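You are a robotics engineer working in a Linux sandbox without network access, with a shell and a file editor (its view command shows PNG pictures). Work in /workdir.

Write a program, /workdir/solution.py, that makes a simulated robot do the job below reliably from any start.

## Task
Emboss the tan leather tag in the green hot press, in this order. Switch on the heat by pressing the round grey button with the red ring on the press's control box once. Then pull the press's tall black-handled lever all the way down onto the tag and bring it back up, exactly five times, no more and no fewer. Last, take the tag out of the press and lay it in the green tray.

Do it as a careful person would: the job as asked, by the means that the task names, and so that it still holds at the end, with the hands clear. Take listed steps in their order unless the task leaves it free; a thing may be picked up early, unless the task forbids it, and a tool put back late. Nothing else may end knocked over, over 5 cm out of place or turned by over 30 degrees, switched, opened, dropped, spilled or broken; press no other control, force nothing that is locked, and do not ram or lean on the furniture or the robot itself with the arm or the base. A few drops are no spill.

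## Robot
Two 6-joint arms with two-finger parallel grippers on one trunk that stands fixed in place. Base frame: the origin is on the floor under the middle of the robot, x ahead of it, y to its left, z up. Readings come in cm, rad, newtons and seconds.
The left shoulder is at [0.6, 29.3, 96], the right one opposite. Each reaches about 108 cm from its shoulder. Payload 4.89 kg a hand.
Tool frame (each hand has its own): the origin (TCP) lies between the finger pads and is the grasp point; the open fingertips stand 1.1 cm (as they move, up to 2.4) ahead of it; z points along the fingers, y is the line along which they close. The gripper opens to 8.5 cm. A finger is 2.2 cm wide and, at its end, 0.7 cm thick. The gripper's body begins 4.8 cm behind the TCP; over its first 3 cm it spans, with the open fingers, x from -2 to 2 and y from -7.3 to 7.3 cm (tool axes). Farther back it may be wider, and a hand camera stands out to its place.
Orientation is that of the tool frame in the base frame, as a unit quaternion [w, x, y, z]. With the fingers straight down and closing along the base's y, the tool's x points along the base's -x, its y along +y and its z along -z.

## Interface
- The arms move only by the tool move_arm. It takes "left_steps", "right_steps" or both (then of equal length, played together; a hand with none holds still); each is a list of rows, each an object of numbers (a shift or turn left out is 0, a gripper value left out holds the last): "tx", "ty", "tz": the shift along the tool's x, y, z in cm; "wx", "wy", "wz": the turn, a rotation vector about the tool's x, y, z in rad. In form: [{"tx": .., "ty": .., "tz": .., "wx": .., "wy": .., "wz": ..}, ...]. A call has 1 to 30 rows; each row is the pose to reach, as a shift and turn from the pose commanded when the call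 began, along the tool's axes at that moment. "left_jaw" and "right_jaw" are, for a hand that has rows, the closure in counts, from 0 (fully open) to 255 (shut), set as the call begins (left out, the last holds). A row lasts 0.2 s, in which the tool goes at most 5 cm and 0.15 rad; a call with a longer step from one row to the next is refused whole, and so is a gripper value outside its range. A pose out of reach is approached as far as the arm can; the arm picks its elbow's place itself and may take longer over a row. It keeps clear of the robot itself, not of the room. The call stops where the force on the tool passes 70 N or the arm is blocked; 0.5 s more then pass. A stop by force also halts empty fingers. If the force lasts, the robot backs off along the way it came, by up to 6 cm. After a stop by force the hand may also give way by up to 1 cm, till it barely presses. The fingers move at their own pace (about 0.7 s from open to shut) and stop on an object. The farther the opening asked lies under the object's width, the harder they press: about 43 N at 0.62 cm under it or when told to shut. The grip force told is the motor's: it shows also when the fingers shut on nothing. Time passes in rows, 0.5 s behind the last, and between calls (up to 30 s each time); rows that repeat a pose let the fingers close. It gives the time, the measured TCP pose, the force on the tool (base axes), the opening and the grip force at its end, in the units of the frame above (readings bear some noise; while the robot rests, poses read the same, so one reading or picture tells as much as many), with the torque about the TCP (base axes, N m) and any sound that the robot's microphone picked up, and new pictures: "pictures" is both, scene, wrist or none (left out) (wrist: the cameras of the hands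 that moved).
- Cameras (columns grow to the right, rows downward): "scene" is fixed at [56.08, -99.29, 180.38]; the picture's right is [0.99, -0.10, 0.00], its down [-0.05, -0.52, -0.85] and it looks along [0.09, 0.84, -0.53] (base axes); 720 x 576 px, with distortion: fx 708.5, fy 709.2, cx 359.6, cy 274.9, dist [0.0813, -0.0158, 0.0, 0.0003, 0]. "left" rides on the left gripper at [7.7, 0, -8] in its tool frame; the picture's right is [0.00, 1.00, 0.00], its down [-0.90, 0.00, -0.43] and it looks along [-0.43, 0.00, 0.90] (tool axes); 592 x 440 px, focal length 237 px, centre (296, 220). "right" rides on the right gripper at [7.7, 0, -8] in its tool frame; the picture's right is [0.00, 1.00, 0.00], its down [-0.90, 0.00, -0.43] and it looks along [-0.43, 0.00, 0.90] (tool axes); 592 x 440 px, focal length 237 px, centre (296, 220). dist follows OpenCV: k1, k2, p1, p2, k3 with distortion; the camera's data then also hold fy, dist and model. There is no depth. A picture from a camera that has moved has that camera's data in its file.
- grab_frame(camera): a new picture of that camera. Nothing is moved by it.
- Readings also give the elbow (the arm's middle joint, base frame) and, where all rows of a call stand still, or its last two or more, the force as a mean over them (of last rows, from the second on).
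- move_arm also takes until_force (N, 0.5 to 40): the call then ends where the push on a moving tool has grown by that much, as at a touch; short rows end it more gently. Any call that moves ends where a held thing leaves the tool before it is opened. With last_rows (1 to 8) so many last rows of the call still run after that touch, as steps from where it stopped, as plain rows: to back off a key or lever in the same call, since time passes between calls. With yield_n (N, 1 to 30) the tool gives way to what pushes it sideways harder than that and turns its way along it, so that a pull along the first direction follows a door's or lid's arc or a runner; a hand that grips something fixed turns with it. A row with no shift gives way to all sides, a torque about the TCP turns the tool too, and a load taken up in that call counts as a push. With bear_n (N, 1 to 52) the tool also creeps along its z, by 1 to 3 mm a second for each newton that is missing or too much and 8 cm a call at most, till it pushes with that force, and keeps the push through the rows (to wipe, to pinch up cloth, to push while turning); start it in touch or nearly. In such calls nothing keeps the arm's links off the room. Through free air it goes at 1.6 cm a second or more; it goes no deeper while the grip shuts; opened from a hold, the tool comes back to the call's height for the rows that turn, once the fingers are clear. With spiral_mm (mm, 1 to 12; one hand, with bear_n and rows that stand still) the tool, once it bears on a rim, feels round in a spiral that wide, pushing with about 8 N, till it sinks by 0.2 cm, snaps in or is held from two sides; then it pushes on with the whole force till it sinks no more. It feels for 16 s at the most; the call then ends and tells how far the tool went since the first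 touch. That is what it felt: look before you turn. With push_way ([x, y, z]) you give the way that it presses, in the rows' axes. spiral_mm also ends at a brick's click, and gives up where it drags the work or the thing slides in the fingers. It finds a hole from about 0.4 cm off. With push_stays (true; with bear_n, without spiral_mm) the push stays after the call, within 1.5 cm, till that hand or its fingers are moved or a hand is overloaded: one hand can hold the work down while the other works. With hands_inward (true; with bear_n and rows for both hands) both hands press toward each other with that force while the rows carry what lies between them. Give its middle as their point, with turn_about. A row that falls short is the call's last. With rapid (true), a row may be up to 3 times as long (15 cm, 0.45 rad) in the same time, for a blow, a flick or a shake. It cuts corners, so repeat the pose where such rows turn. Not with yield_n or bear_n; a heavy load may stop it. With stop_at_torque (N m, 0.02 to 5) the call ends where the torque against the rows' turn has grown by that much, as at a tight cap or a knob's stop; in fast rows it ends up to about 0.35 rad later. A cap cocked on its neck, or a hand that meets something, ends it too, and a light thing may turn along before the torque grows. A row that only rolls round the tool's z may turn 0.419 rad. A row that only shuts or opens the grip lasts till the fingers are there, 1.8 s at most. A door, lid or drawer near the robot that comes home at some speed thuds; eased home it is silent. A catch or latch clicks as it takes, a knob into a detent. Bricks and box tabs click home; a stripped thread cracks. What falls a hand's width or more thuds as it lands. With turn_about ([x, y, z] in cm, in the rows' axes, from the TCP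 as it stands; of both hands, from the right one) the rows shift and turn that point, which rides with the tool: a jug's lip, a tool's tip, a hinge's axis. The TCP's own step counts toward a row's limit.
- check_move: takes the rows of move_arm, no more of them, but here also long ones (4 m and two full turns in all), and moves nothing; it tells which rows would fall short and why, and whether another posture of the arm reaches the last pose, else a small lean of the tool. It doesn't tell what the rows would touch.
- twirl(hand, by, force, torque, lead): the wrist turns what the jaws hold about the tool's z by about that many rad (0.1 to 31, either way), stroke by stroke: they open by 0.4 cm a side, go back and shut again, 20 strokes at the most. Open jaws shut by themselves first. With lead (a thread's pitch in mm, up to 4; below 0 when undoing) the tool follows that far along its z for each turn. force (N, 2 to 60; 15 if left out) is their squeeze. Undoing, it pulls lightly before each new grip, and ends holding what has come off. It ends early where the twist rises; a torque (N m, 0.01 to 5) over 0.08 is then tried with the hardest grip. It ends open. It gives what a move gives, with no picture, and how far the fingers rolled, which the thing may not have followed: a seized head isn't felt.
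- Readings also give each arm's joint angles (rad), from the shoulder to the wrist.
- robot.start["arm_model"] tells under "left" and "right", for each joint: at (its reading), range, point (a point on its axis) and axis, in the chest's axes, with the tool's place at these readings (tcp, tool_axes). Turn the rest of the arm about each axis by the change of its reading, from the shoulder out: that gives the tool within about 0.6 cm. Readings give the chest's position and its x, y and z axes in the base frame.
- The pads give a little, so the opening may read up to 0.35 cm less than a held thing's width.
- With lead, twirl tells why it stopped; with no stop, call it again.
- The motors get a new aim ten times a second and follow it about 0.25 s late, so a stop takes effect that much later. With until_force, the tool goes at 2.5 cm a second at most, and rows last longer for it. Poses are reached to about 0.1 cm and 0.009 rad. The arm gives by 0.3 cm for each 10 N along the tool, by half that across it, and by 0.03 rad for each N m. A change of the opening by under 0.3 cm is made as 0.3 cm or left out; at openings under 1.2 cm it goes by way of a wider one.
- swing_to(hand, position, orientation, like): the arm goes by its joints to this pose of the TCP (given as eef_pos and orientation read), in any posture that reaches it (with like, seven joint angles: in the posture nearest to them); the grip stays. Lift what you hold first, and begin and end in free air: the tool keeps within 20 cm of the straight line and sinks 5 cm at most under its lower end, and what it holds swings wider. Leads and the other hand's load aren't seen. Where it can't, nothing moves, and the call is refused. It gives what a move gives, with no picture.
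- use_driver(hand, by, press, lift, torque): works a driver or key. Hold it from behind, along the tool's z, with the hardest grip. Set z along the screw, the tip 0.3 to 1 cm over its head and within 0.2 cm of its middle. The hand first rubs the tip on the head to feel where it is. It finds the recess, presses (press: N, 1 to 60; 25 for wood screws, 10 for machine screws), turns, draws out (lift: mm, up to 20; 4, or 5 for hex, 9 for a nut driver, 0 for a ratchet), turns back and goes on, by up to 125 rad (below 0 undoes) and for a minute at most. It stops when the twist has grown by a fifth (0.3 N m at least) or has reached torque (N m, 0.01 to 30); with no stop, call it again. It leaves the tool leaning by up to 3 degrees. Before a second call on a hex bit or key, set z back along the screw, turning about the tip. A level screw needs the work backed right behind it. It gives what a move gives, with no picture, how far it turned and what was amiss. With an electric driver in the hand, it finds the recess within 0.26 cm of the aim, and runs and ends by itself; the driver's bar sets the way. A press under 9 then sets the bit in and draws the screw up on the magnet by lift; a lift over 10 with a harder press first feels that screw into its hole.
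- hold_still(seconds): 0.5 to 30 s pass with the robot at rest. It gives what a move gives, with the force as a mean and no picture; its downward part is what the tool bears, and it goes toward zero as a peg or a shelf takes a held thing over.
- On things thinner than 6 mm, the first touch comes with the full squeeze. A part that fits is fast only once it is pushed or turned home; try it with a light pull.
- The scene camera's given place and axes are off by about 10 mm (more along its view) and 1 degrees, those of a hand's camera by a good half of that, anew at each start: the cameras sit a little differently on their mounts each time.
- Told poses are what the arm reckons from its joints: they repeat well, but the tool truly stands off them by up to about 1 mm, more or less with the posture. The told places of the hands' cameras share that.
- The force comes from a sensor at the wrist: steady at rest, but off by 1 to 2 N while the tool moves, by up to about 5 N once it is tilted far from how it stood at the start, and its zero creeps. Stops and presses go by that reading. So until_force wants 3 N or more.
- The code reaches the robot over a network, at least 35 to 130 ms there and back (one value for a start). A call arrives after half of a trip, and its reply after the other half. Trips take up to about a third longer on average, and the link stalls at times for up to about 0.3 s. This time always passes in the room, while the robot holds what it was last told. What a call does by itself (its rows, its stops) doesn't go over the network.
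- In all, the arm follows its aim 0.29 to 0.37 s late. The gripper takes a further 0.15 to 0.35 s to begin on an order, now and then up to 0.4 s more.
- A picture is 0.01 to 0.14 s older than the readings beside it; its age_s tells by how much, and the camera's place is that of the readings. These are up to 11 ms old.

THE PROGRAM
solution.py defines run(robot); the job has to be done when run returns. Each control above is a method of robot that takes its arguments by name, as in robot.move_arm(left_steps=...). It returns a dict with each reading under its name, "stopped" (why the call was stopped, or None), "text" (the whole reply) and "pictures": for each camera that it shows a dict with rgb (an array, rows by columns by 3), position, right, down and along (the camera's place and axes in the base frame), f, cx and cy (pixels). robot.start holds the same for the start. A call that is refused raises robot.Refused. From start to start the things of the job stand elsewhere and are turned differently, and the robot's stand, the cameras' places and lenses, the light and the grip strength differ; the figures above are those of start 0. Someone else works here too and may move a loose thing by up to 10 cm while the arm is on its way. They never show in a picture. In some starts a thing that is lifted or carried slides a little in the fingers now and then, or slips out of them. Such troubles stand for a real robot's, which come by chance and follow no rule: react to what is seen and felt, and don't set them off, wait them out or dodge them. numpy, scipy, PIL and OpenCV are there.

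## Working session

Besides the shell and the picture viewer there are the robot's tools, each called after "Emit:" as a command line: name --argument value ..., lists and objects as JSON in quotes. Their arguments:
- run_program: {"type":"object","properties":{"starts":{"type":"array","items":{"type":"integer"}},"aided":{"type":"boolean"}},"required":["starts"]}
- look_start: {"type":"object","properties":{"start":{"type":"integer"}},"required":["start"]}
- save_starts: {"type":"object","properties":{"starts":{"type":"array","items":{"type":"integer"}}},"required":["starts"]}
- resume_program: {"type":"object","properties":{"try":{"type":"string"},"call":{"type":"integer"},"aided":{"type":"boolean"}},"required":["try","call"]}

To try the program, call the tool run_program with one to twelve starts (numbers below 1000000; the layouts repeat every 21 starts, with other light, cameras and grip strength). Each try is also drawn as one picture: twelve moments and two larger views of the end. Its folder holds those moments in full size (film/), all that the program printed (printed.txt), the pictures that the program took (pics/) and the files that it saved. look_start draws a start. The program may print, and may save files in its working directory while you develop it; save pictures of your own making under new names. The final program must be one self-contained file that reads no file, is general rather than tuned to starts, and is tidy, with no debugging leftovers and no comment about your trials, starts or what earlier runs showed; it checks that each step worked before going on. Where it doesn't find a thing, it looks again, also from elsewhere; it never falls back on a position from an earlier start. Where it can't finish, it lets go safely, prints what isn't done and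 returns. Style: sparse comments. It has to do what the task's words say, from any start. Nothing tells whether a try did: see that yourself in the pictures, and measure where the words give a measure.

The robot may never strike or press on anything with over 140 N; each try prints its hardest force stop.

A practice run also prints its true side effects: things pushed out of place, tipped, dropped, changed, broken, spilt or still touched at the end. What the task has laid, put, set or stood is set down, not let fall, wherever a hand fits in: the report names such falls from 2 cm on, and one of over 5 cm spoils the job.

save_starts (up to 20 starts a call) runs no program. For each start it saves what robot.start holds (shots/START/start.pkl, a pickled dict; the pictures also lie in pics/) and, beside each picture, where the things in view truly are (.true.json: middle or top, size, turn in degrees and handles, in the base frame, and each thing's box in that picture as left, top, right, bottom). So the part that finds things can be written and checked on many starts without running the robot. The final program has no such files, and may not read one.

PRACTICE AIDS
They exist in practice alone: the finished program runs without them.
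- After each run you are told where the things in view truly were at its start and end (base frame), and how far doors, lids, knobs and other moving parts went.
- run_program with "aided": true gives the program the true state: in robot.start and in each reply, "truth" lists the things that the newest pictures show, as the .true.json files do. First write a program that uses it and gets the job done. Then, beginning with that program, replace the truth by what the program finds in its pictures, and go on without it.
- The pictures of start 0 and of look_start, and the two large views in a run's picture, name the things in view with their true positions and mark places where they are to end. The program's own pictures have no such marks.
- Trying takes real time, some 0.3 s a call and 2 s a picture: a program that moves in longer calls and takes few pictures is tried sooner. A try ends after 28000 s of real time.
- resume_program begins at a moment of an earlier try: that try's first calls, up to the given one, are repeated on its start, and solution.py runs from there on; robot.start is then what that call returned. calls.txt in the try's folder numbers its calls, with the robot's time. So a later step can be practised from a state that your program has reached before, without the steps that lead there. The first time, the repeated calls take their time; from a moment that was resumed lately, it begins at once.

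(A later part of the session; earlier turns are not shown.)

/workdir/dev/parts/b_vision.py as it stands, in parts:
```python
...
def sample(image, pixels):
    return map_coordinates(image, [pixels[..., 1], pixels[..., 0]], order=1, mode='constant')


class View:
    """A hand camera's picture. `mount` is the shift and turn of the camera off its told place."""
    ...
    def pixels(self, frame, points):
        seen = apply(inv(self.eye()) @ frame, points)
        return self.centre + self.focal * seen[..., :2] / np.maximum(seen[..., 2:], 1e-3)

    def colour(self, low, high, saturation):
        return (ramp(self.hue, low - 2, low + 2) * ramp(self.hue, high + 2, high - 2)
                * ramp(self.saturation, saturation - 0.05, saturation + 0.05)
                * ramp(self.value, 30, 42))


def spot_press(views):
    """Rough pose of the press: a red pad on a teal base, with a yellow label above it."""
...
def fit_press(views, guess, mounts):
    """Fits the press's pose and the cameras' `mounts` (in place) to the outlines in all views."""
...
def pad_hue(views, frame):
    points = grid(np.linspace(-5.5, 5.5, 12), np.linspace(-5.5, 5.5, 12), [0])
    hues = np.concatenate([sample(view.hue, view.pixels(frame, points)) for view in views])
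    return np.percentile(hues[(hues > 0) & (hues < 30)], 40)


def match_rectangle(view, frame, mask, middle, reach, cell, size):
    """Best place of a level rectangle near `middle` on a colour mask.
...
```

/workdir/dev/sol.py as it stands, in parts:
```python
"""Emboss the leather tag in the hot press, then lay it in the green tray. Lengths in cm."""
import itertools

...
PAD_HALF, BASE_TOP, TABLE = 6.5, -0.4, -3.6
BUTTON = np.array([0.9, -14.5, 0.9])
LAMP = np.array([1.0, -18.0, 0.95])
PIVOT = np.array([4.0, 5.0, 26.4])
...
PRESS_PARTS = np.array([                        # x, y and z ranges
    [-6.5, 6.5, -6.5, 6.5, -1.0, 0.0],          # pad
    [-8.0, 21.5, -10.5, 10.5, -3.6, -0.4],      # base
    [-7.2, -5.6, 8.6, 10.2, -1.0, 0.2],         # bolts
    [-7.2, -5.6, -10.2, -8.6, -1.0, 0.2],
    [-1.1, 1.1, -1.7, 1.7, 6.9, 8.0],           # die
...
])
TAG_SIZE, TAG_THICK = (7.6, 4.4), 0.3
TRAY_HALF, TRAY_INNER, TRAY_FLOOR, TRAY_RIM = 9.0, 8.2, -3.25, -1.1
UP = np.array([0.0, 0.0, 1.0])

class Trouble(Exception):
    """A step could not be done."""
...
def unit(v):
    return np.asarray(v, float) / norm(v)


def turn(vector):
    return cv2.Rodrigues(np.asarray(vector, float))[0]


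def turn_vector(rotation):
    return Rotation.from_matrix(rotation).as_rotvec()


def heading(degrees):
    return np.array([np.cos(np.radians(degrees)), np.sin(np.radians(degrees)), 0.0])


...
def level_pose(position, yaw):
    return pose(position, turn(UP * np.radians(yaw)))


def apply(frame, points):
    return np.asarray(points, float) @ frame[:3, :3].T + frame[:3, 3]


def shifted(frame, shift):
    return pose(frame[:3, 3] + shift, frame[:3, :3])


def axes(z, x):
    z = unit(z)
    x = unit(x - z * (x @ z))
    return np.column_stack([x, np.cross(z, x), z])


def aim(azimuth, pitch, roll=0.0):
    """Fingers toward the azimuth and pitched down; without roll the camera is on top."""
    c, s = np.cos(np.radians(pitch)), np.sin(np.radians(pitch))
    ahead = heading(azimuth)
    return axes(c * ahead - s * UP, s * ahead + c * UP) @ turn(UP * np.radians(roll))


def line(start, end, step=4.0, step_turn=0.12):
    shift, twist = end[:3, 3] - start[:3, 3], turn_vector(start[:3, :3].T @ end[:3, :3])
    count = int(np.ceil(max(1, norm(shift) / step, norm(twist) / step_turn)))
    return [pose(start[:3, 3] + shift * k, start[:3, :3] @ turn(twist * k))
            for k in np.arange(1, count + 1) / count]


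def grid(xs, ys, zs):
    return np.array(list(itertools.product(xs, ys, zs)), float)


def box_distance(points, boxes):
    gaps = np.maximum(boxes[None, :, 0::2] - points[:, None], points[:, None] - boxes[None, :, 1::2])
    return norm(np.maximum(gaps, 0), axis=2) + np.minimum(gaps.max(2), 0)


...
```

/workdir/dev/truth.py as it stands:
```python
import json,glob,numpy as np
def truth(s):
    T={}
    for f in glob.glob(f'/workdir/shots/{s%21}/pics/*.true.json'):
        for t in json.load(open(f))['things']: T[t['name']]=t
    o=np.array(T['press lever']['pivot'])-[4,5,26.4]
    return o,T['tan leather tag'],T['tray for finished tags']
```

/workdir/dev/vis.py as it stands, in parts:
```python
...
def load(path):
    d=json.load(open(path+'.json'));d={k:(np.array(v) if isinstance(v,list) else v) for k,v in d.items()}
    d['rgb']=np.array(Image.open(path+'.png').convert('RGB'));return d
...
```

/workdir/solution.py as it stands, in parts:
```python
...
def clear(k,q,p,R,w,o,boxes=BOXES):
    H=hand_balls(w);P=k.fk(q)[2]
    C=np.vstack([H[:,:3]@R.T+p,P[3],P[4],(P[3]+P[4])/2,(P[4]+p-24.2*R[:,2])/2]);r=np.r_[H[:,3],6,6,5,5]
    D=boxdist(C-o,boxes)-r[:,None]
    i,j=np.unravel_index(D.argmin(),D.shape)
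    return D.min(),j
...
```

```bash
cd /workdir; cat > dev/parts/c_arm.py <<'E'


# -------------------------------------------------------------------- arms

def fingertip(width):
    """Lower front edge of the fingers in the tool's frame; it moves ahead as they close."""
    return np.array([-1.1, 0.0, 0.94 * np.sqrt(5.715 ** 2 - (width / 2 - 0.49) ** 2) - 2.946])


@functools.lru_cache(None)
def hand_balls(width):
    """The hand with its camera as balls (x, y, z, radius), safety margins included."""
    tip, half = fingertip(width)[2], width / 2
    balls = [(0, 0, z, 4.5) for z in np.arange(-11.5, -28.1, -2.75)]
    balls += [(-5.5, y, z, 0.4) for y in (-2.1, 0, 2.1) for z in (-8.3, -9.2, -10.1, -12)]
    for side in (-1, 1):
        balls.append((8.4, side * 0.9, -9.9, 2.6))
        for x in (-1, 1):
            balls += [(0.75 * x, side * (half + 0.35), tip - 0.35, 0.5),
                      (0.6 * x, side * (half + 0.6), tip - 2.0, 0.8),
                      (1.5 * x, side * 6.7, -2.0 - 2 * tip, 0.9), (1.5 * x, side * 6.2, -9.0, 0.9)]
            for k in np.linspace(0, 1, 5):
                balls += [(1.5 * x, side * ((half + 1.2) * (1 - k) + 6.6 * k), (tip - 4.2) * (1 - k) - 7 * k, 0.9),
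                          (1.5 * x, side * ((half + 1.0) * (1 - k) + 1.5 * k), (tip - 4.2) * (1 - k) - 8 * k, 0.9)]
    return np.array(balls)


class Arm:
    """One arm and its camera. Poses are those of the tool in `frame`."""

    POSTURE = (0.1, 0.3, 1.6, 0.2, -1.6, 0.0)       # elbow up, wrist bent down

    def __init__(self, robot, side, frame, mount):
        self.robot, self.side, self.frame, self.mount = robot, side, frame, mount
        self.reply = robot.start
        model = {key: np.array(value) for key, value in robot.start['arm_model'][side].items()
                 if key in ('at', 'range', 'point', 'axis', 'tcp', 'tool_axes')}
        chest = pose(robot.start['chest position'], np.transpose(robot.start['chest axes']))
        self.turning = norm(model['axis'], axis=1) > 0.5
        self.zero, self.limits = model['at'][self.turning], model['range'][self.turning]
        self.joint_points = apply(chest, model['point'][self.turning])
        self.joint_axes = np.array([unit(chest[:3, :3] @ axis) for axis in model['axis'][self.turning]])
        self.tool = chest @ pose(model['tcp'], axes(model['tool_axes'][2], model['tool_axes'][0]))

    def reading(self, name):
        return np.array(self.reply[f'{self.side}_{name}'])

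    def pose(self):
        rotation = Rotation.from_quat(np.roll(self.reading('orientation'), -1)).as_matrix()
        return inv(self.frame) @ pose(self.reading('eef_pos'), rotation)

    def force(self):
        return self.reading('contact_force') @ self.frame[:3, :3]

    def grips(self, width):
        return abs(self.reading('gripper_width') - width) < 0.35 and self.reading('finger_force') > 4

    def look(self):
        return View(self.robot.grab_frame(camera=self.side)['pictures'][self.side], self.mount)

    def solve(self, target):
        """Joint angles and joint places for a pose, or None where it is awkward to reach."""
        goal, angles = self.frame @ target, np.array(self.POSTURE)
        for _ in range(40):
            chain, points, directions = np.eye(4), [], []
            for point, axis, angle in zip(self.joint_points, self.joint_axes, angles - self.zero):
                points.append(apply(chain, point))
                directions.append(chain[:3, :3] @ axis)
                rotation = turn(axis * angle)
                chain = chain @ pose(point - rotation @ point, rotation)
            tool = chain @ self.tool
            error = np.append(goal[:3, 3] - tool[:3, 3], 30 * turn_vector(goal[:3, :3] @ tool[:3, :3].T))
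            if norm(error) < 0.05:
                inside = (np.abs(angles - self.limits.mean(1)) < np.ptp(self.limits, axis=1) / 2 - 0.1).all()
                bent = angles[2] > 0.35 and 0.25 < -angles[4] < np.pi - 0.25
                return (angles, apply(inv(self.frame), points)) if inside and bent else None
            jacobian = np.hstack([np.cross(directions, tool[:3, 3] - points), 30 * np.array(directions)]).T
            step = jacobian.T @ np.linalg.solve(jacobian @ jacobian.T + 0.5 * np.eye(6), error)
            angles = angles + step * min(1, 0.4 / np.abs(step).max())
        return None

    def swing(self, target):
        solution = self.solve(target)
        like = np.zeros(len(self.turning))
        like[self.turning] = solution[0] if solution else self.POSTURE
        goal = self.frame @ target
        self.reply = self.robot.swing_to(
            hand=self.side, position=goal[:3, 3].tolist(), like=like.tolist(),
            orientation=np.roll(Rotation.from_matrix(goal[:3, :3]).as_quat(), 1).tolist())

    def play(self, poses, width=None, start=None, **options):
        """Runs through the poses and tells why it was stopped, if it was.

        Under load the arm gives way, so `start` must then be the pose last commanded.
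        """
        start = self.pose() if start is None else start
        if width is not None:
            options[f'{self.side}_jaw'] = int(round(255 * (1 - width / FULLY_OPEN)))
        for first in range(0, len(poses), 30):
            steps = [inv(start) @ target for target in poses[first:first + 30]]
            options[f'{self.side}_steps'] = [
                dict(zip(('tx', 'ty', 'tz', 'wx', 'wy', 'wz'),
                         np.append(step[:3, 3], turn_vector(step[:3, :3])).tolist())) for step in steps]
            self.reply = self.robot.move_arm(**options)
            if self.reply['stopped']:
                break
            start = start @ steps[-1]
        return self.reply['stopped']

    def go(self, *waypoints, step=4.0, **options):
        poses = [self.pose()]
        for waypoint in waypoints:
            poses += line(poses[-1], waypoint, step)
        stopped = self.play(poses[1:], **options)
        if stopped or norm(self.pose()[:3, 3] - poses[-1][:3, 3]) > 1.0:
            raise Trouble(f'the {self.side} arm did not arrive ({stopped or "out of reach"})')

    def feel(self, shift, force=4.0):
        """Creeps along `shift` and tells whether it touched something."""
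        here = self.pose()
        return bool(self.play(line(here, shifted(here, shift), 0.12), until_force=force))

    def set_width(self, width, start=None):
        self.play([self.pose() if start is None else start] * 5, width, start)
E
cat > dev/parts/d_job.py <<'E'


# --------------------------------------------------------------- the job

class Touch:
    """The fingertips on a point of a level surface, and the poses on the way there."""

    def __init__(self, point, azimuth, pitch, width):
        self.point, self.azimuth, self.pitch, self.width = point, azimuth, pitch, width
        rotation = aim(azimuth, pitch)
        self.down = pose(point - rotation @ fingertip(width), rotation)
        self.above = shifted(self.down, (TRAVEL_HEIGHT - point[2]) * UP)
        self.behind = shifted(self.above, UP - 6 * heading(azimuth))


def on_lever(angle):
    """The right hand round the lever's handle, `angle` degrees down from its rest."""
    lean = np.radians(angle - 13)
    along = np.array([-np.sin(lean), 0, np.cos(lean)])
    return pose(PIVOT + 22 * along, axes(aim(50 + angle / 6, -20)[:, 2], along))


def corners(frame, size):
    return apply(frame, grid([-size[0] / 2, size[0] / 2], [-size[1] / 2, size[1] / 2], [0]))


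def margin(points, frame, size):
    """How far the points lie inside a level rectangle, at the least."""
    return (np.array(size) / 2 - np.abs(apply(inv(frame), points)[..., :2])).min()


def under_die(tag, least=0.1):
    return margin(corners(np.eye(4), DIE_SIZE), tag, TAG_SIZE) > least


def yaw_of(frame):
    return np.degrees(np.arctan2(frame[1, 0], frame[0, 0]))


def half_turn(degrees):
    return (degrees + 90) % 180 - 90


class Job:
    def __init__(self, robot):
        self.robot = robot
        self.frame, self.mounts = np.eye(4), np.zeros((2, 6))
        self.left = Arm(robot, 'left', self.frame, self.mounts[0])
        self.right = Arm(robot, 'right', self.frame, self.mounts[1])
        self.pad_hues, self.tray, self.strokes = {}, None, 0

    # Finding things

    def survey(self):
        """Finds the press and calibrates both hand cameras on it."""
        arms = self.left, self.right
        for azimuth in (None, 0, 30, -30):
            self.frame[:], self.mounts[:] = np.eye(4), 0
            if azimuth is None:
                views = [View(self.robot.start['pictures'][arm.side], arm.mount) for arm in arms]
            else:
                for arm, y in zip(arms, (25, -25)):
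                    arm.swing(pose([45, y, 130], aim(azimuth, 30)))
                views = [arm.look() for arm in arms]
            place = spot_press(views)
            if place is None:
                continue
            self.frame[:] = level_pose(place[:3], place[3])
            for arm in arms:
                arm.swing(LOOKOUT[arm.side])
                views.append(arm.look())
            place = spot_press(views)
            if place is None:
                continue
            place, agreeing = fit_press(views, place, self.mounts)
            if agreeing > 45:
                break
        else:
            raise Trouble('the press was not found')

        self.frame[:] = level_pose(place[:3], place[3])
        close = {}
        for arm in (self.right, self.left):
            close[arm] = []
            for target in CLOSE_VIEWS[arm.side]:
                arm.go(target)
                close[arm].append(arm.look())
            if arm is self.right:
                arm.go(RIGHT_REST)
        place, agreeing = fit_press(views + close[self.left] + close[self.right], place, self.mounts)
        if agreeing < 45:
            raise Trouble('the press does not look as expected')
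        self.frame[:] = level_pose(place[:3], place[3])
        self.pad_hues = {arm: pad_hue(close[arm], self.frame) for arm in arms}
        dbg('press', place, agreeing, self.mounts[:, :3].ravel())  #DBG

    def surface(self, point):
        """Height of what a thing at this place lies on."""
        if self.tray is not None and margin(point, self.tray, TRAY_INSIDE) > 0:
            return TRAY_FLOOR
        for x0, x1, y0, y1, _, top in PRESS_PARTS[:2]:
            if x0 < point[0] < x1 and y0 < point[1] < y1:
                return top
        return TABLE

    def see_tray(self, view):
        tray, fill, border = match_rectangle(view, self.frame, view.colour(95, 140, 0.28),
                                             np.array([0, 12, TRAY_RIM - 0.6]), 45, 0.5, TRAY_SIZE)
        found = fill > 0.4 and border > 0.2
        if found:
            self.tray = level_pose([*tray[:2, 3], 0], yaw_of(tray))
        return found

    def see_tag(self, arm):
        """Pose of the tag's top as the arm's camera shows it now, or None."""
        view, hue = arm.look(), self.pad_hues[arm]
        self.see_tray(view)
        tan = view.colour(hue + 5.5, hue + 24, 0.4)
        rough = match_rectangle(view, self.frame, tan, np.array([0, 14, -1.5]), 36, 0.4, TAG_SIZE)[0]
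        eye = apply(inv(self.frame), view.eye()[:3, 3])
        ray = rough[:3, 3] - eye
        for level in (0, BASE_TOP, TRAY_FLOOR, TABLE):
            middle = eye + ray * (level + TAG_THICK - eye[2]) / ray[2]
            if self.surface(middle) >= level:
                break
        tag, fill, border = match_rectangle(view, self.frame, tan, middle, 8, 0.1, TAG_SIZE)
        dbg('tag', tag[:3, 3], half_turn(yaw_of(tag)), fill, border)  #DBG
        return tag if fill > 0.55 and border > 0.3 else None

    def find_tag(self):
        for target in (None, *TABLE_VIEWS, *CLOSE_VIEWS['left'][::-1]):
            if target is not None:
                self.travel(target, FULLY_OPEN)
            tag = self.see_tag(self.left)
            if tag is not None:
                return tag
        tag = self.see_tag(self.right)
        if tag is None:
            raise Trouble('the tag was not found')
        return tag

    def find_tray(self):
        for target in TABLE_VIEWS:
            self.travel(target, FULLY_OPEN)
            if self.see_tray(self.left.look()):
                return
        if not self.see_tray(self.right.look()):
            raise Trouble('the green tray was not found')

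    # Planning for the left hand

    def clearance(self, hands, width, floor=0.0):
        """Least room between the hand at these poses and all that stands higher than `floor`."""
        balls = hand_balls(width)
        points = np.vstack([apply(hand, balls[:, :3]) for hand in hands])
        radii = np.tile(balls[:, 3:], (len(hands), 1))
        room = 1.0
        for frame, boxes in ((np.eye(4), PRESS_PARTS), (self.tray, TRAY_WALLS)):
            boxes = boxes[boxes[:, 5] > floor + 0.05]
            if frame is not None and len(boxes):
                room = min(room, (box_distance(apply(inv(frame), points), boxes) - radii).min())
        return room

    def room(self, *touches):
        hands = [hand for touch in touches for hand in (touch.down, touch.above, touch.behind)]
        return self.clearance(hands, touches[0].width, touches[0].point[2])

    def reaches(self, *touches):
        for hand in (hand for touch in touches for hand in (touch.down, touch.behind)):
            solution = self.left.solve(hand)
            if solution is None or box_distance(solution[1][3:5], PRESS_PARTS).min() < 7.5:
                return False
        return True

    def ranked(self, options):
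        """The feasible ones among (cost, touches) options, the cheap and roomy ones first."""
        rated = [(cost - room, touches) for cost, touches in options if (room := self.room(*touches)) > 0]
        return (touches for _, touches in sorted(rated, key=lambda item: item[0]) if self.reaches(*touches))

    def plan_drag(self, tag, goal):
        """Fingertip touches that slide the tag to `goal` and turn it as far as there is room."""
        middle, options = tag[:3, 3], []
        twist = half_turn(yaw_of(goal) - yaw_of(tag))
        shares = (1.0, 0.6, 0.3, 0.0) if abs(twist) > 10 else (1.0,)
        for azimuth, pitch, back in itertools.product(range(-80, 31, 10), (27, 45), (0.0, 0.8, 1.5, 2.5)):
            point = middle - back * heading(azimuth)
            if margin(corners(level_pose(point, azimuth), (0, DRAG_WIDTH + 1.4)), tag, TAG_SIZE) < 0.3:
                continue
            for share in shares:
                touches = []
                for k in (0, 0.5, 1):
                    way = azimuth + k * share * twist
                    touches.append(Touch(middle + k * (goal[:3, 3] - middle) - back * heading(way),
                                         way, pitch, DRAG_WIDTH))
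                cost = 0.25 * back + (1 - share) * abs(twist) / 30 + abs(touches[1].azimuth + 25) / 150
                options.append((cost, touches))
        return next(self.ranked(options), None)

    def plan_lay(self, grip, back, in_tray):
        options = []
        for azimuth, steeper in itertools.product(range(-70, 21, 10), (0, 5, 10)):
            if in_tray:
                spots = [self.tray[:3, 3] + TRAY_FLOOR * UP + k * heading(azimuth) for k in (0, -1.5, -3, 1.5)]
                spots = [(-0.15 * min(room, 3.5), spot) for spot in spots
                         if (room := margin(corners(level_pose(spot, azimuth), TAG_SIZE), self.tray, TRAY_INSIDE)) > 1.5]
            else:
                spots = [(abs(azimuth + 20) / 50, np.zeros(3))]
            options += [(cost + steeper / 15 + abs(azimuth - grip.azimuth) / 200,
                         [Touch(spot - back * heading(azimuth), azimuth, grip.pitch + steeper, PINCH_WIDTH)])
                        for cost, spot in spots]
        return next(self.ranked(options), [None])[0]

    def plan_carry(self, tag, in_tray):
        """A grip on the tag's long edges from which it can also be laid down."""
        foot, options = tag[:3, 3] - TAG_THICK * UP, []
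        for azimuth, pitch, back in itertools.product((yaw_of(tag), yaw_of(tag) + 180),
                                                      (27, 31, 35, 45, 60, 75), (0.8, 1.6, 2.4)):
            azimuth = (azimuth + 180) % 360 - 180
            options.append((abs(pitch - 35) / 40 + 0.2 * back,
                            [Touch(foot - back * heading(azimuth), azimuth, pitch, PINCH_WIDTH)]))
        tried = set()
        for grip, in self.ranked(options):
            if grip.pitch not in tried:
                tried.add(grip.pitch)
                lay = self.plan_lay(grip, norm(grip.point - foot), in_tray)
                if lay is not None:
                    return grip, lay
        return None

    def plan_making_room(self, tag, in_tray):
        """A drag to the nearest place from which the tag can be carried."""
        level = tag[2, 3] - TAG_THICK
        for distance, yaw, way in itertools.product((0, 2.5, 5, 8), (-20, -45, 0), range(-180, 180, 45)):
            if distance == 0 and way != 0:
                continue
            goal = level_pose(tag[:3, 3] + distance * heading(way), yaw)
            outline = corners(goal, np.add(TAG_SIZE, 2))
            if (self.surface(goal[:3, 3]) < level - 0.1 or max(map(self.surface, outline)) > level + 0.1
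                    or self.plan_carry(goal, in_tray) is None):
                continue
            touches = self.plan_drag(tag, goal)
            if touches is not None:
                return touches
        return None

    # Handling the tag

    def travel(self, target, width, step=4.0, holding=False):
        """Takes the left hand to `target` by the shortest clear way."""
        here = self.left.pose()
        height = max(here[2, 3], target[2, 3])
        detours = [pose([x, y, height], end[:3, :3])
                   for x, y, end in itertools.product((-11, -17), (2, 12, 22), (here, target))]
        detours.sort(key=lambda via: norm(via[:3, 3] - here[:3, 3]) + norm(via[:3, 3] - target[:3, 3]))
        least = min(0, self.clearance([here], width), self.clearance([target], width)) - 0.05
        for waypoints in [[target]] + [[via, target] for via in detours]:
            hands = [hand for a, b in zip([here] + waypoints, waypoints) for hand in line(a, b, 1.0)]
            if self.clearance(hands, width) > least:
                return self.left.go(*waypoints, step=step, width=None if holding else width)
        raise Trouble('there is no clear way for the left hand')

    def touch_down(self, touch):
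        hover = shifted(touch.down, 0.7 * UP)
        if touch.above[2, 3] - hover[2, 3] > 0.5:
            self.left.go(hover, step=0.5, until_force=6)
        drop = self.left.pose()[2, 3] - touch.down[2, 3]
        if not self.left.feel(-(drop + 0.8) * UP):
            raise Trouble('nothing was felt under the fingers')
        dbg('touch', self.left.pose()[:3, 3] - touch.down[:3, 3], self.left.force(), touch.azimuth, touch.pitch)  #DBG

    def drag(self, touches):
        first, last = touches[0], touches[-1]
        self.left.go(first.above, step=0.5, until_force=12)
        self.touch_down(first)
        sunk = (self.left.pose()[2, 3] - first.down[2, 3]) * UP
        count = int(max(3, norm(last.point - first.point) / 0.35, abs(last.azimuth - first.azimuth) / 2.5))
        poses = [Touch(first.point + k * (last.point - first.point),
                       first.azimuth + k * (last.azimuth - first.azimuth), first.pitch, first.width).down
                 for k in np.linspace(0, 1, min(count, 27))]
        poses = [shifted(hand, sunk) for hand in poses[:1] + poses + poses[-1:] * 2]
        self.left.play(poses, bear_n=6, push_way=(-UP @ first.down[:3, :3]).tolist())
        self.left.go(last.above, last.behind, step=1.5)

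    def carry(self, grip, lay, back, in_tray):
        self.left.go(grip.above, step=0.5, until_force=12)
        self.touch_down(grip)
        self.left.go(shifted(self.left.pose(), 0.1 * UP))
        self.left.set_width(TAG_SIZE[1] - 0.5)
        dbg('grip', self.left.reading('gripper_width'), self.left.reading('finger_force'))  #DBG
        if not self.left.grips(TAG_SIZE[1]):
            raise Trouble('the fingers missed the tag')
        self.left.go(grip.above, step=0.5)
        for _ in range(4):
            self.travel(lay.above, PINCH_WIDTH, step=2.5, holding=True)
            if not self.left.grips(TAG_SIZE[1]):
                raise Trouble('the tag slipped from the fingers')
            planned = self.tray
            if not in_tray:
                break
            if not (self.see_tray(self.left.look()) or self.see_tray(self.right.look())):
                self.left.go(lay.behind, step=2.5)
                self.see_tray(self.left.look())
            elif norm(self.tray[:3, 3] - planned[:3, 3]) < 1.5 and self.room(lay) > -0.3:
                break
            lay = self.plan_lay(grip, back, in_tray)
            if lay is None:
                raise Trouble('the tray is out of reach')
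        else:
            raise Trouble('the tray was not seen under the hand')
        self.touch_down(lay)
        self.left.play([shifted(self.left.pose(), 0.1 * UP)] * 5, PINCH_WIDTH + 0.4)
        self.left.go(lay.above, lay.behind, step=1.5)

    def free_left_hand(self):
        """Sets down whatever the hand holds, opens it and lifts it clear."""
        arm = self.left
        width = min(float(arm.reading('gripper_width')), FULLY_OPEN)
        if arm.grips(TAG_SIZE[1]):
            arm.feel((TABLE - 0.5 - apply(arm.pose(), fingertip(width))[2]) * UP)
        if arm.reading('finger_force') > 4:
            arm.set_width(min(width + 1.2, FULLY_OPEN))
        here = arm.pose()
        lifted = shifted(here, max(0, TRAVEL_HEIGHT - apply(here, fingertip(width))[2]) * UP)
        back = -5 * unit(here[:3, 2] * [1, 1, 0])
        arm.play(line(here, lifted, 1.0) + line(lifted, shifted(lifted, back + UP), 1.0), until_force=15)

    def bring_tag(self, in_tray):
        """Works on the tag until it lies in the tray, or else squarely under the die."""
        before = None
        for _ in range(16):
            tag = self.find_tag()
            level = tag[2, 3] - TAG_THICK
            yaw = half_turn(yaw_of(tag) + 22) - 22
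            if in_tray:
                there = abs(level - TRAY_FLOOR) < 0.1
                goal = level_pose(self.tray[:3, 3] + tag[2, 3] * UP, yaw)
                done = there and margin(corners(tag, TAG_SIZE), self.tray, TRAY_INSIDE) > 0
            else:
                there = level > -0.1
                goal = level_pose(tag[2, 3] * UP, np.clip(yaw, -35, -10))
                done = under_die(tag) and -45 < yaw < 0
            if done:
                return tag

            carry = None if there else self.plan_carry(tag, in_tray)
            touches = carry or (self.plan_drag(tag, goal) if there else self.plan_making_room(tag, in_tray))
            if touches is None:
                raise Trouble('the tag lies where the hand cannot get at it')
            stayed = (before is not None and norm(tag[:3, 3] - before[:3, 3]) < 1.0
                      and abs(half_turn(yaw - yaw_of(before))) < 10)
            before = None if stayed else tag
            try:
                self.travel(touches[0].behind, touches[0].width)
                if stayed and carry:
                    self.carry(*carry, norm((carry[0].point - tag[:3, 3])[:2]), in_tray)
                elif stayed:
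                    self.drag(touches)
            except Trouble as trouble:
                print(f'Trying again: {trouble}.')
                self.free_left_hand()
        raise Trouble('the tag did not end up where it should')

    # The steps

    def centre_tag(self):
        self.bring_tag(in_tray=False)
        self.travel(LEFT_WATCH, FULLY_OPEN)

    def lamp_lit(self):
        view = self.right.look()
        lamp = sample(view.rgb[..., 1], view.pixels(self.frame, LAMP + grid([0], [-0.15, 0.15], [-0.15, 0.15])))
        panel = sample(view.rgb[..., 1], view.pixels(self.frame, LAMP + grid([0], [-1.5, 0], [1.5, 2.0])))
        dbg('lamp', lamp.mean(), panel.mean())  #DBG
        return lamp.mean() > 0.85 * panel.mean()

    def switch_on(self):
        rotation = aim(0, 30)
        ready = pose(BUTTON - rotation @ [1.1, 0, 2.4] - [1.0, 0, 0], rotation)
        self.right.go(CLOSE_VIEWS['right'][-1], width=0)
        for force in (6, 10, 15):
            if self.lamp_lit():
                break
            self.right.go(shifted(ready, [-2, 0, 1]), ready, step=2)
            self.right.feel(np.array([1.8, 0, 0]), force)
            dbg('button', self.right.pose()[:3, 3] - ready[:3, 3], self.right.force(), self.right.reply.get('heard'))  #DBG
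            self.right.go(ready, CLOSE_VIEWS['right'][-1], step=2)
        else:
            if not self.lamp_lit():
                raise Trouble('the heat lamp stays dark')

    def check_handle(self):
        self.right.set_width(HANDLE_WIDTH - 0.3)
        found = self.right.grips(HANDLE_WIDTH)
        dbg('handle', self.right.reading('gripper_width'), self.right.reading('finger_force'), self.right.force())  #DBG
        self.right.set_width(CAGE_WIDTH)
        if not found:
            raise Trouble("the lever's handle is not between the fingers")

    def stroke(self):
        """Pulls the lever down until the die bears on the tag, dwells, and guides it back up."""
        arm, angle = self.right, 82.0

        def push():
            lean = np.radians(angle - 13)
            return arm.force() @ [np.cos(lean), 0, np.sin(lean)]

        stopped = arm.play([on_lever(a) for a in np.linspace(0, angle, 21)] + [on_lever(angle)] * 2)
        if stopped:
            x, _, z = arm.pose()[:3, 3] - PIVOT
            angle = 13 + np.degrees(np.arctan2(-x, z))
        free, bearing = push(), False
        while not stopped and not bearing and angle < 95:
            step = 2.0 if angle < 86 and push() - free < 4 else 0.5
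            stopped = arm.play([on_lever(angle + step)] * 2, start=on_lever(angle))
            angle += step
            bearing = push() - free > 16
            dbg('  lever', angle, push(), arm.reply.get('heard'))  #DBG
        if bearing:
            self.robot.hold_still(seconds=2)
            self.strokes += 1
        stopped = arm.play([on_lever(a) for a in np.linspace(angle, 8, 20)[1:]]
                           + [on_lever(a) for a in (5, 3, 1.5, 0.5, -0.5, -0.5)],
                           start=None if stopped else on_lever(angle)) or stopped
        dbg('stroke', angle, free, arm.pose()[:3, 3] - on_lever(-0.5)[:3, 3], arm.force())  #DBG
        if stopped or not bearing:
            raise Trouble(f'the lever did not make a full stroke ({stopped or "no pressure felt"})')

    def emboss(self):
        top = on_lever(0)
        near = shifted(top, -8 * top[:3, 2])
        far = shifted(top, -18 * top[:3, 2] - [3, 0, 0])
        self.right.go(LOOKOUT['right'], width=FULLY_OPEN)
        while self.strokes < STROKES:
            tag = self.see_tag(self.left)
            if tag is None or not under_die(tag, -0.4):
                self.centre_tag()
            self.right.go(far, near)
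            try:
                self.right.go(top, step=0.5, until_force=10)
                self.check_handle()
                self.stroke()
                while self.strokes < STROKES:
                    tag = self.see_tag(self.left)
                    if tag is None or not under_die(tag, -0.4):
                        break
                    self.stroke()
                self.check_handle()
            finally:
                self.right.set_width(FULLY_OPEN)
                here = self.right.pose()
                self.right.go(shifted(here, -8 * here[:3, 2]), far, RIGHT_REST)

    def deliver_tag(self):
        self.find_tray()
        self.travel(CLOSE_VIEWS['left'][-1], FULLY_OPEN)
        self.bring_tag(in_tray=True)
        self.travel(TABLE_VIEWS[0], FULLY_OPEN)


def run(robot):
    job = Job(robot)
    steps = [(job.survey, 'find the press'),
             (job.centre_tag, 'slide the tag under the die'),
             (job.switch_on, 'switch on the heat'),
             (job.emboss, f'make {STROKES} strokes with the lever'),
             (job.deliver_tag, 'lay the tag in the green tray')]
    for number, (step, _) in enumerate(steps):
        try:
            step()
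        except (Trouble, robot.Refused) as trouble:
            if job.left.reading('finger_force') > 4:
                job.free_left_hand()
            print(f'Stopped after {job.strokes} strokes: {trouble}. Not done: '
                  + '; '.join(name for _, name in steps[number:]) + '.')
            return
    print(f'Done: heat on, {job.strokes} strokes made, tag in the green tray.')
E
python - <<'E'
p='/workdir/dev/parts/a_head.py';s=open(p).read()
s=s.replace("import itertools","import functools\nimport itertools")
s=s.replace('''TAG_SIZE, TAG_THICK = (7.6, 4.4), 0.3
TRAY_HALF, TRAY_INNER, TRAY_FLOOR, TRAY_RIM = 9.0, 8.2, -3.25, -1.1
UP''','''DIE_SIZE, HANDLE_WIDTH = (2.0, 3.2), 2.65
TAG_SIZE, TAG_THICK = (7.6, 4.4), 0.3
TRAY_SIZE, TRAY_INSIDE, TRAY_FLOOR, TRAY_RIM = (18.0, 18.0), (16.4, 16.4), -3.25, -1.1
TRAY_WALLS = np.array([[*x, *y, TABLE, TRAY_RIM] for wall in ((-9.0, -8.2), (8.2, 9.0))
                       for x, y in ((wall, (-9.0, 9.0)), ((-9.0, 9.0), wall))])

STROKES = 5
FULLY_OPEN, PINCH_WIDTH, CAGE_WIDTH, DRAG_WIDTH = 8.5, 5.6, 3.85, 1.5
TRAVEL_HEIGHT = 0.9                             # of the fingertips over the pad
UP''')
open(p,'w').write(s)
p='/workdir/dev/parts/d_job.py';s=open(p).read()
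s=s.replace('''class Touch:''','''LOOKOUT = {'left': pose([-30, 28, 32], aim(-30, 20)), 'right': pose([-30, -22, 32], aim(20, 15))}
CLOSE_VIEWS = {
    'left': [pose([-22, 12, 15], aim(-25, 5)), pose([-13, 13, 11], aim(-48, 25, -35)),
             pose([-16, 2, 9], aim(-8, 28, 35)), pose([-10.5, 3, 3.8], aim(-18, 27))],
    'right': [pose([-22, -6, 14], aim(0, 3)), pose([-15, -15, 13], aim(35, 28, 35)),
              pose([-14, -14, 11], aim(0, 33, -35)), pose([-11, -14.5, 5], aim(0, 30))]}
TABLE_VIEWS = [pose([-28, 25, 19], aim(-5, 33)), pose([-22, 8, 12], aim(-10, 38)),
               pose([-18, 36, 14], aim(-15, 38)), pose([-4, 26, 12], aim(-35, 40))]
LEFT_WATCH = pose([-14, 14, 8], aim(-40, 27))
RIGHT_REST = pose([-30, -30, 25], aim(20, 20))


class Touch:''',1)
open(p,'w').write(s)
E
cat > dev/build.sh <<'E'
#!/bin/bash
# usage: build.sh [final]
cd /workdir
cat dev/parts/a_head.py dev/parts/b_vision.py dev/parts/c_arm.py dev/parts/d_job.py > dev/sol.py
if [ "$1" = final ]; then grep -v '#DBG' dev/sol.py > solution.py
else cat >> dev/sol.py <<'F'


def dbg(*a):
    with open('log.txt', 'a') as f:
        print(*[np.round(x, 2) if isinstance(x, (np.ndarray, float, np.floating)) else x for x in a], file=f)
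np.set_printoptions(suppress=True, linewidth=200)
F
cp dev/sol.py solution.py; fi
python -m pyflakes solution.py 2>/dev/null; python -c "import ast;ast.parse(open('solution.py').read())"; wc -l solution.py
E
chmod +x dev/build.sh; dev/build.sh; python --version
cat > dev/t2.py <<'E'
import sys,time,pickle;sys.path.insert(0,'dev')
from truth import *;import sol;from sol import *
from multiprocessing import Pool
np.set_printoptions(suppress=True,linewidth=200,precision=2)
class R: pass
def mk(s):
    r=R();r.start=pickle.load(open(f'/workdir/shots/{s}/start.pkl','rb'));o,tag,tray=truth(s)
    j=Job(r);j.frame[:]=pose(o);j.tray=level_pose(np.r_[(tray['top']-o)[:2],0],tray['yaw'])
    return j,level_pose(np.r_[(tag['centre']-o)[:2],0.3],tag['yaw'])
def d(j,t): return f'[{t.point[:2]} az{t.azimuth:.0f} p{t.pitch} r{j.room(t):.2f}]'
def one(s):
    j,tag=mk(s);t=time.time();yaw=half_turn(yaw_of(tag)+22)-22
    goal=level_pose(0.3*UP,np.clip(yaw,-35,-10));p=j.plan_drag(tag,goal)
    out=f'{s} {tag[:2,3]} {yaw:.0f} drag '+(d(j,p[0])+d(j,p[-1]) if p else 'NONE')+f' {time.time()-t:.1f}s'
    for y in(yaw_of(goal),-44,-1):
        t=time.time();c=j.plan_carry(level_pose(0.3*UP,y),True)
        out+=f'\n      '+(d(j,c[0])+d(j,c[1]) if c else 'NONE')+f' tray {j.tray[:2,3]} {time.time()-t:.1f}s' if y==yaw_of(goal) else f' {y}:{c is not None}'
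    out+=' views '+''.join(str(int(j.left.solve(v) is not None)) for v in TABLE_VIEWS+CLOSE_VIEWS['left']+[LEFT_WATCH,LOOKOUT['left']])+' '+''.join(str(int(j.right.solve(v) is not None)) for v in CLOSE_VIEWS['right']+[RIGHT_REST,LOOKOUT['right'],on_lever(0),on_lever(45),on_lever(92)])
    return out
if __name__=='__main__':
    for r in Pool(2).map(one,range(21)):print(r)
E
OMP_NUM_THREADS=1 python dev/t2.py
```

```text
920 solution.py
Python 3.13.15
0 [ 0.5 -2.4] 42 drag [[-0.3 -2.4] az0 p27 r1.00][[-0.49  0.63] az-52 p27 r0.27] 0.2s
      [[-0.79  0.14] az-10 p27 r1.00][[-15.41  37.58] az-10 p27 r0.76] tray [-16.1  37.7] 0.1s -44:True -1:True views 1111111111 111111111
1 [1.3 1.5] 22 drag [[0.5 1.5] az0 p27 r0.71][[-0.68  0.42] az-32 p27 r0.50] 0.2s
      [[-0.79  0.14] az-10 p27 r1.00][[-6.64 31.76] az-20 p27 r0.74] tray [-7.3 32. ] 0.1s -44:True -1:True views 1111111111 111111111
2 [ 1.  -2.5] 42 drag [[ 0.2 -2.5] az0 p27 r0.93][[-0.49  0.63] az-52 p27 r0.27] 0.2s
      [[-0.79  0.14] az-10 p27 r1.00][[ 0.45 37.56] az-50 p27 r0.62] tray [ 0.  38.1] 0.1s -44:True -1:True views 1111111111 111111111
3 [ 0.4 -2.4] -89 drag [[-0.29 -2.  ] az-30 p27 r0.28][[-0.8  -0.03] az2 p27 r1.00] 0.3s
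      [[-1.97  1.38] az-35 p27 r1.00][[ 7.95 31.39] az20 p32 r0.71] tray [ 8.8 31.7] 0.1s -44:True -1:True views 1111111111 111111111
4 [2.5 0.8] 40 drag [[1.54 1.95] az-50 p27 r0.36][[-0.63  1.36] az-65 p27 r0.88] 0.3s
      [[-0.79  0.14] az-10 p27 r1.00][[-12.61  29.28] az-10 p27 r0.76] tray [-13.3  29.4] 0.1s -44:True -1:True views 1111111111 111111111
5 [ 0.9 -1.1] 23 drag [[-0.58 -1.36] az10 p27 r1.00][[-1.38  0.59] az-23 p27 r1.00] 0.2s
      [[-0.79  0.14] az-10 p27 r1.00][[-14.11  21.08] az-10 p27 r0.54] tray [-14.8  21.2] 0.1s -44:True -1:True views 1111111111 111111111
6 [0.5 3.3] 4 drag [[-0.29  3.44] az-10 p27 r1.00][[-0.73  0.33] az-24 p27 r0.94] 0.2s
      [[-0.79  0.14] az-10 p27 r1.00][[ 7.3 22.5] az0 p27 r0.76] tray [ 6.6 22.5] 0.1s -44:True -1:True views 1111111111 111111111
7 [0.9 3.5] -77 drag [[0.21 3.9 ] az-30 p27 r1.00][[-0.78 -0.17] az12 p27 r1.00] 0.2s
      [[-1.97  1.38] az-35 p27 r1.00][[11.41 41.14] az10 p32 r0.73] tray [12.3 41.3] 0.1s -44:True -1:True views 1111111111 111111111
8 [ 1.2 -3.1] -50 drag [[ 0.41 -2.96] az-10 p27 r0.46][[-0.8   0.01] az-1 p27 r1.00] 0.2s
      [[-1.97  1.38] az-35 p27 r1.00][[-5.19 31.08] az-40 p32 r0.73] tray [-4.5 30.5] 0.1s -44:True -1:True views 1111111111 111111111
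9 [-2.5 -2.8] -2 drag [[-2.5 -2.8] az10 p27 r1.00][[0. 0.] az2 p27 r0.97] 0.1s
      [[-0.79  0.14] az-10 p27 r1.00][[-5.81 33.72] az10 p27 r0.62] tray [-6.5 33.6] 0.1s -44:True -1:True views 1111111111 111111111
10 [2.5 0.6] -19 drag [[0.04 1.03] az-10 p27 r0.87][[-2.46  0.43] az-10 p27 r1.00] 0.1s
      [[-1.51  0.52] az-19 p27 r1.00][[-4.89 32.87] az20 p32 r1.00] tray [-4.8 32.9] 0.1s -44:True -1:True views 1111111111 111111111
11 [-2.4 -0.4] -109 drag [[-2.67  0.35] az-70 p27 r0.77][[-0.8  -0.06] az4 p27 r1.00] 0.2s
      [[-1.97  1.38] az-35 p27 r1.00][[-7.5 41.6] az0 p32 r0.73] tray [-6.6 41.6] 0.1s -44:True -1:True views 1111111111 111111111
12 [ 3.1 -1.1] -36 drag NONE 0.0s
      [[-1.97  1.38] az-35 p27 r1.00][[ 4.61 30.74] az10 p32 r0.68] tray [ 5.5 30.9] 0.1s -44:True -1:True views 1111111111 111111111
13 [-3.2  3.4] -102 drag [[-3.2  3.4] az-70 p27 r1.00][[0. 0.] az-3 p27 r0.93] 0.2s
      [[-1.97  1.38] az-35 p27 r1.00][[-6.69 22.96] az-10 p32 r0.73] tray [-5.8 22.8] 0.1s -44:True -1:True views 1111111111 111111111
14 [-2.1 -2.3] -47 drag [[-2.1 -2.3] az-10 p27 r1.00][[0. 0.] az2 p27 r0.97] 0.2s
      [[-1.97  1.38] az-35 p27 r1.00][[-6.29 25.84] az10 p32 r0.71] tray [-5.4 26. ] 0.1s -44:True -1:True views 1111111111 111111111
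15 [-1.8  3.3] -32 drag [[-1.8  3.3] az0 p27 r1.00][[0. 0.] az0 p27 r1.00] 0.0s
      [[-2.04  1.27] az-32 p27 r1.00][[-2.08 25.95] az-30 p32 r0.68] tray [-1.3 25.5] 0.1s -44:True -1:True views 1111111111 111111111
16 [ 2.3 -1.9] 44 drag NONE 0.2s
      [[-0.79  0.14] az-10 p27 r1.00][[ 8.15 30.39] az-60 p27 r0.69] tray [ 7.8 31. ] 0.1s -44:True -1:True views 1111111111 111111111
17 [ 2.7 -1.4] 51 drag NONE 0.2s
      [[-0.79  0.14] az-10 p27 r1.00][[-12.49  25.35] az-30 p27 r0.74] tray [-13.1  25.7] 0.1s -44:True -1:True views 1111111111 111111111
18 [3.4 0.7] -69 drag [[2.15 2.87] az-60 p27 r0.74][[-2.25  1.1 ] az-26 p27 r1.00] 0.2s
      NONE tray [21.4 35.2] 0.7s -44:False -1:False views 1111111111 111111111
19 [ 0.7 -1.9] -24 drag [[-0.1 -1.9] az0 p27 r1.00][[-0.8  0. ] az0 p27 r1.00] 0.0s
      [[-1.46  0.65] az-24 p27 r1.00][[ 5.3  40.38] az10 p32 r1.00] tray [ 5.4 40.4] 0.1s -44:True -1:True views 1111111111 111111111
20 [2.6 2.8] 2 drag [[0.1 2.8] az0 p27 r1.00][[-2.45  0.52] az-12 p27 r1.00] 0.2s
      [[-0.79  0.14] az-10 p27 r1.00][[-0.01 24.98] az-10 p27 r0.54] tray [-0.7 25.1] 0.1s -44:True -1:True views 1111111111 111111111
```

```bash
cd /workdir; cat > dev/t3.py <<'E'
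from t2 import *
import sol,inspect,textwrap
src=textwrap.dedent(inspect.getsource(Arm.solve)).replace('angles[2] > 0.35','angles[2] > 0.0').replace('range(40)','range(100)');ns={};exec(src,sol.__dict__,ns);Arm.solve=ns['solve']
j,tag=mk(18)
for pitch in(27,31,35,40,45):
  for az in(-40,-30,-20,-10,0,10):
    row=[]
    for k in(0,-1.5,-3):
      for back in(0.8,2.4):
        spot=j.tray[:3,3]+TRAY_FLOOR*UP+k*heading(az);t=Touch(spot-back*heading(az),az,pitch,PINCH_WIDTH)
        s=j.left.solve(t.down)
        row.append(f'm{margin(corners(level_pose(spot, az), TAG_SIZE), j.tray, TRAY_INSIDE):.1f} r{j.room(t):5.2f} e{s[0][2] if s else -1:5.2f}')
    print(pitch,f'{az:3d}',' | '.join(row[1:]))
E
cd dev; python t3.py
```

```text
27 -40 m4.1 r-0.78 e-1.00 | m2.6 r-0.68 e-1.00 | m2.6 r-1.10 e-1.00 | m1.1 r-1.00 e-1.00 | m1.1 r-1.22 e 0.30
27 -30 m4.4 r-0.42 e 0.42 | m2.9 r-0.42 e 0.41 | m2.9 r-0.96 e 0.55 | m1.4 r-0.96 e 0.55 | m1.4 r-0.58 e 0.66
27 -20 m4.1 r-0.78 e 0.60 | m2.6 r-0.68 e 0.59 | m2.6 r-1.10 e 0.72 | m1.1 r-1.00 e 0.71 | m1.1 r-1.22 e 0.81
27 -10 m3.9 r-0.96 e 0.66 | m2.5 r-0.96 e 0.65 | m2.5 r-1.25 e 0.76 | m1.1 r-1.27 e 0.76 | m1.1 r-0.87 e 0.86
27   0 m3.8 r-0.96 e 0.61 | m2.5 r-0.96 e 0.60 | m2.5 r-1.22 e 0.72 | m1.2 r-1.29 e 0.72 | m1.2 r-0.83 e 0.82
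27  10 m3.9 r-0.96 e 0.44 | m2.7 r-0.96 e 0.43 | m2.7 r-1.26 e 0.57 | m1.6 r-1.19 e 0.57 | m1.6 r-1.00 e 0.68
31 -40 m4.1 r-0.50 e-1.00 | m2.6 r-0.43 e-1.00 | m2.6 r-0.98 e-1.00 | m1.1 r-0.89 e-1.00 | m1.1 r-1.11 e-1.00
31 -30 m4.4 r-0.04 e 0.17 | m2.9 r-0.00 e 0.15 | m2.9 r-0.62 e 0.40 | m1.4 r-0.62 e 0.39 | m1.4 r-0.69 e 0.54
31 -20 m4.1 r-0.50 e 0.46 | m2.6 r-0.43 e 0.44 | m2.6 r-0.98 e 0.59 | m1.1 r-0.89 e 0.59 | m1.1 r-1.11 e 0.71
31 -10 m3.9 r-0.62 e 0.52 | m2.5 r-0.62 e 0.51 | m2.5 r-1.23 e 0.65 | m1.1 r-1.22 e 0.65 | m1.1 r-0.56 e 0.76
31   0 m3.8 r-0.62 e 0.47 | m2.5 r-0.62 e 0.46 | m2.5 r-1.23 e 0.60 | m1.2 r-1.23 e 0.59 | m1.2 r-0.77 e 0.72
31  10 m3.9 r-0.62 e 0.22 | m2.7 r-0.62 e 0.20 | m2.7 r-1.17 e 0.43 | m1.6 r-1.10 e 0.42 | m1.6 r-1.07 e 0.56
35 -40 m4.1 r-0.14 e-1.00 | m2.6 r-0.07 e-1.00 | m2.6 r-0.85 e-1.00 | m1.1 r-0.75 e-1.00 | m1.1 r-0.97 e-1.00
35 -30 m4.4 r 0.31 e-1.00 | m2.9 r 0.39 e-1.00 | m2.9 r-0.28 e-1.00 | m1.4 r-0.28 e-1.00 | m1.4 r-0.83 e 0.38
35 -20 m4.1 r-0.14 e 0.21 | m2.6 r-0.07 e 0.19 | m2.6 r-0.85 e 0.44 | m1.1 r-0.75 e 0.42 | m1.1 r-0.97 e 0.58
35 -10 m3.9 r-0.28 e 0.33 | m2.5 r-0.28 e 0.31 | m2.5 r-0.97 e 0.50 | m1.1 r-0.97 e 0.49 | m1.1 r-0.19 e 0.64
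35   0 m3.8 r-0.28 e 0.23 | m2.5 r-0.28 e 0.21 | m2.5 r-0.97 e 0.45 | m1.2 r-0.97 e 0.43 | m1.2 r-0.70 e 0.59
35  10 m3.9 r-0.28 e-1.00 | m2.7 r-0.28 e-1.00 | m2.7 r-0.97 e 0.17 | m1.6 r-0.97 e 0.15 | m1.6 r-0.97 e 0.40
40 -40 m4.1 r 0.33 e-1.00 | m2.6 r 0.39 e-1.00 | m2.6 r-0.56 e-1.00 | m1.1 r-0.48 e-1.00 | m1.1 r-0.63 e-1.00
40 -30 m4.4 r 0.79 e-1.00 | m2.9 r 0.86 e-1.00 | m2.9 r-0.04 e-1.00 | m1.4 r 0.06 e-1.00 | m1.4 r-0.66 e-1.00
40 -20 m4.1 r 0.33 e-1.00 | m2.6 r 0.39 e-1.00 | m2.6 r-0.56 e-1.00 | m1.1 r-0.48 e-1.00 | m1.1 r-0.63 e 0.35
40 -10 m3.9 r 0.14 e-1.00 | m2.5 r 0.16 e-1.00 | m2.5 r-0.66 e 0.19 | m1.1 r-0.66 e 0.16 | m1.1 r-0.22 e 0.43
40   0 m3.8 r 0.11 e-1.00 | m2.5 r 0.11 e-1.00 | m2.5 r-0.66 e-1.00 | m1.2 r-0.66 e-1.00 | m1.2 r-0.51 e 0.36
40  10 m3.9 r 0.11 e-1.00 | m2.7 r 0.11 e-1.00 | m2.7 r-0.66 e-1.00 | m1.6 r-0.65 e-1.00 | m1.6 r-0.66 e-1.00
45 -40 m4.1 r 0.80 e-1.00 | m2.6 r 0.86 e-1.00 | m2.6 r-0.19 e-1.00 | m1.1 r-0.12 e-1.00 | m1.1 r-0.33 e-1.00
45 -30 m4.4 r 1.00 e-1.00 | m2.9 r 1.00 e-1.00 | m2.9 r 0.28 e-1.00 | m1.4 r 0.37 e-1.00 | m1.4 r-0.36 e-1.00
45 -20 m4.1 r 0.80 e-1.00 | m2.6 r 0.86 e-1.00 | m2.6 r-0.19 e-1.00 | m1.1 r-0.12 e-1.00 | m1.1 r-0.33 e-1.00
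45 -10 m3.9 r 0.57 e-1.00 | m2.5 r 0.60 e-1.00 | m2.5 r-0.35 e-1.00 | m1.1 r-0.33 e-1.00 | m1.1 r-0.21 e-1.00
45   0 m3.8 r 0.50 e-1.00 | m2.5 r 0.52 e-1.00 | m2.5 r-0.36 e-1.00 | m1.2 r-0.36 e-1.00 | m1.2 r-0.23 e-1.00
45  10 m3.9 r 0.50 e-1.00 | m2.7 r 0.51 e-1.00 | m2.7 r-0.34 e-1.00 | m1.6 r-0.32 e-1.00 | m1.6 r-0.36 e-1.00
```

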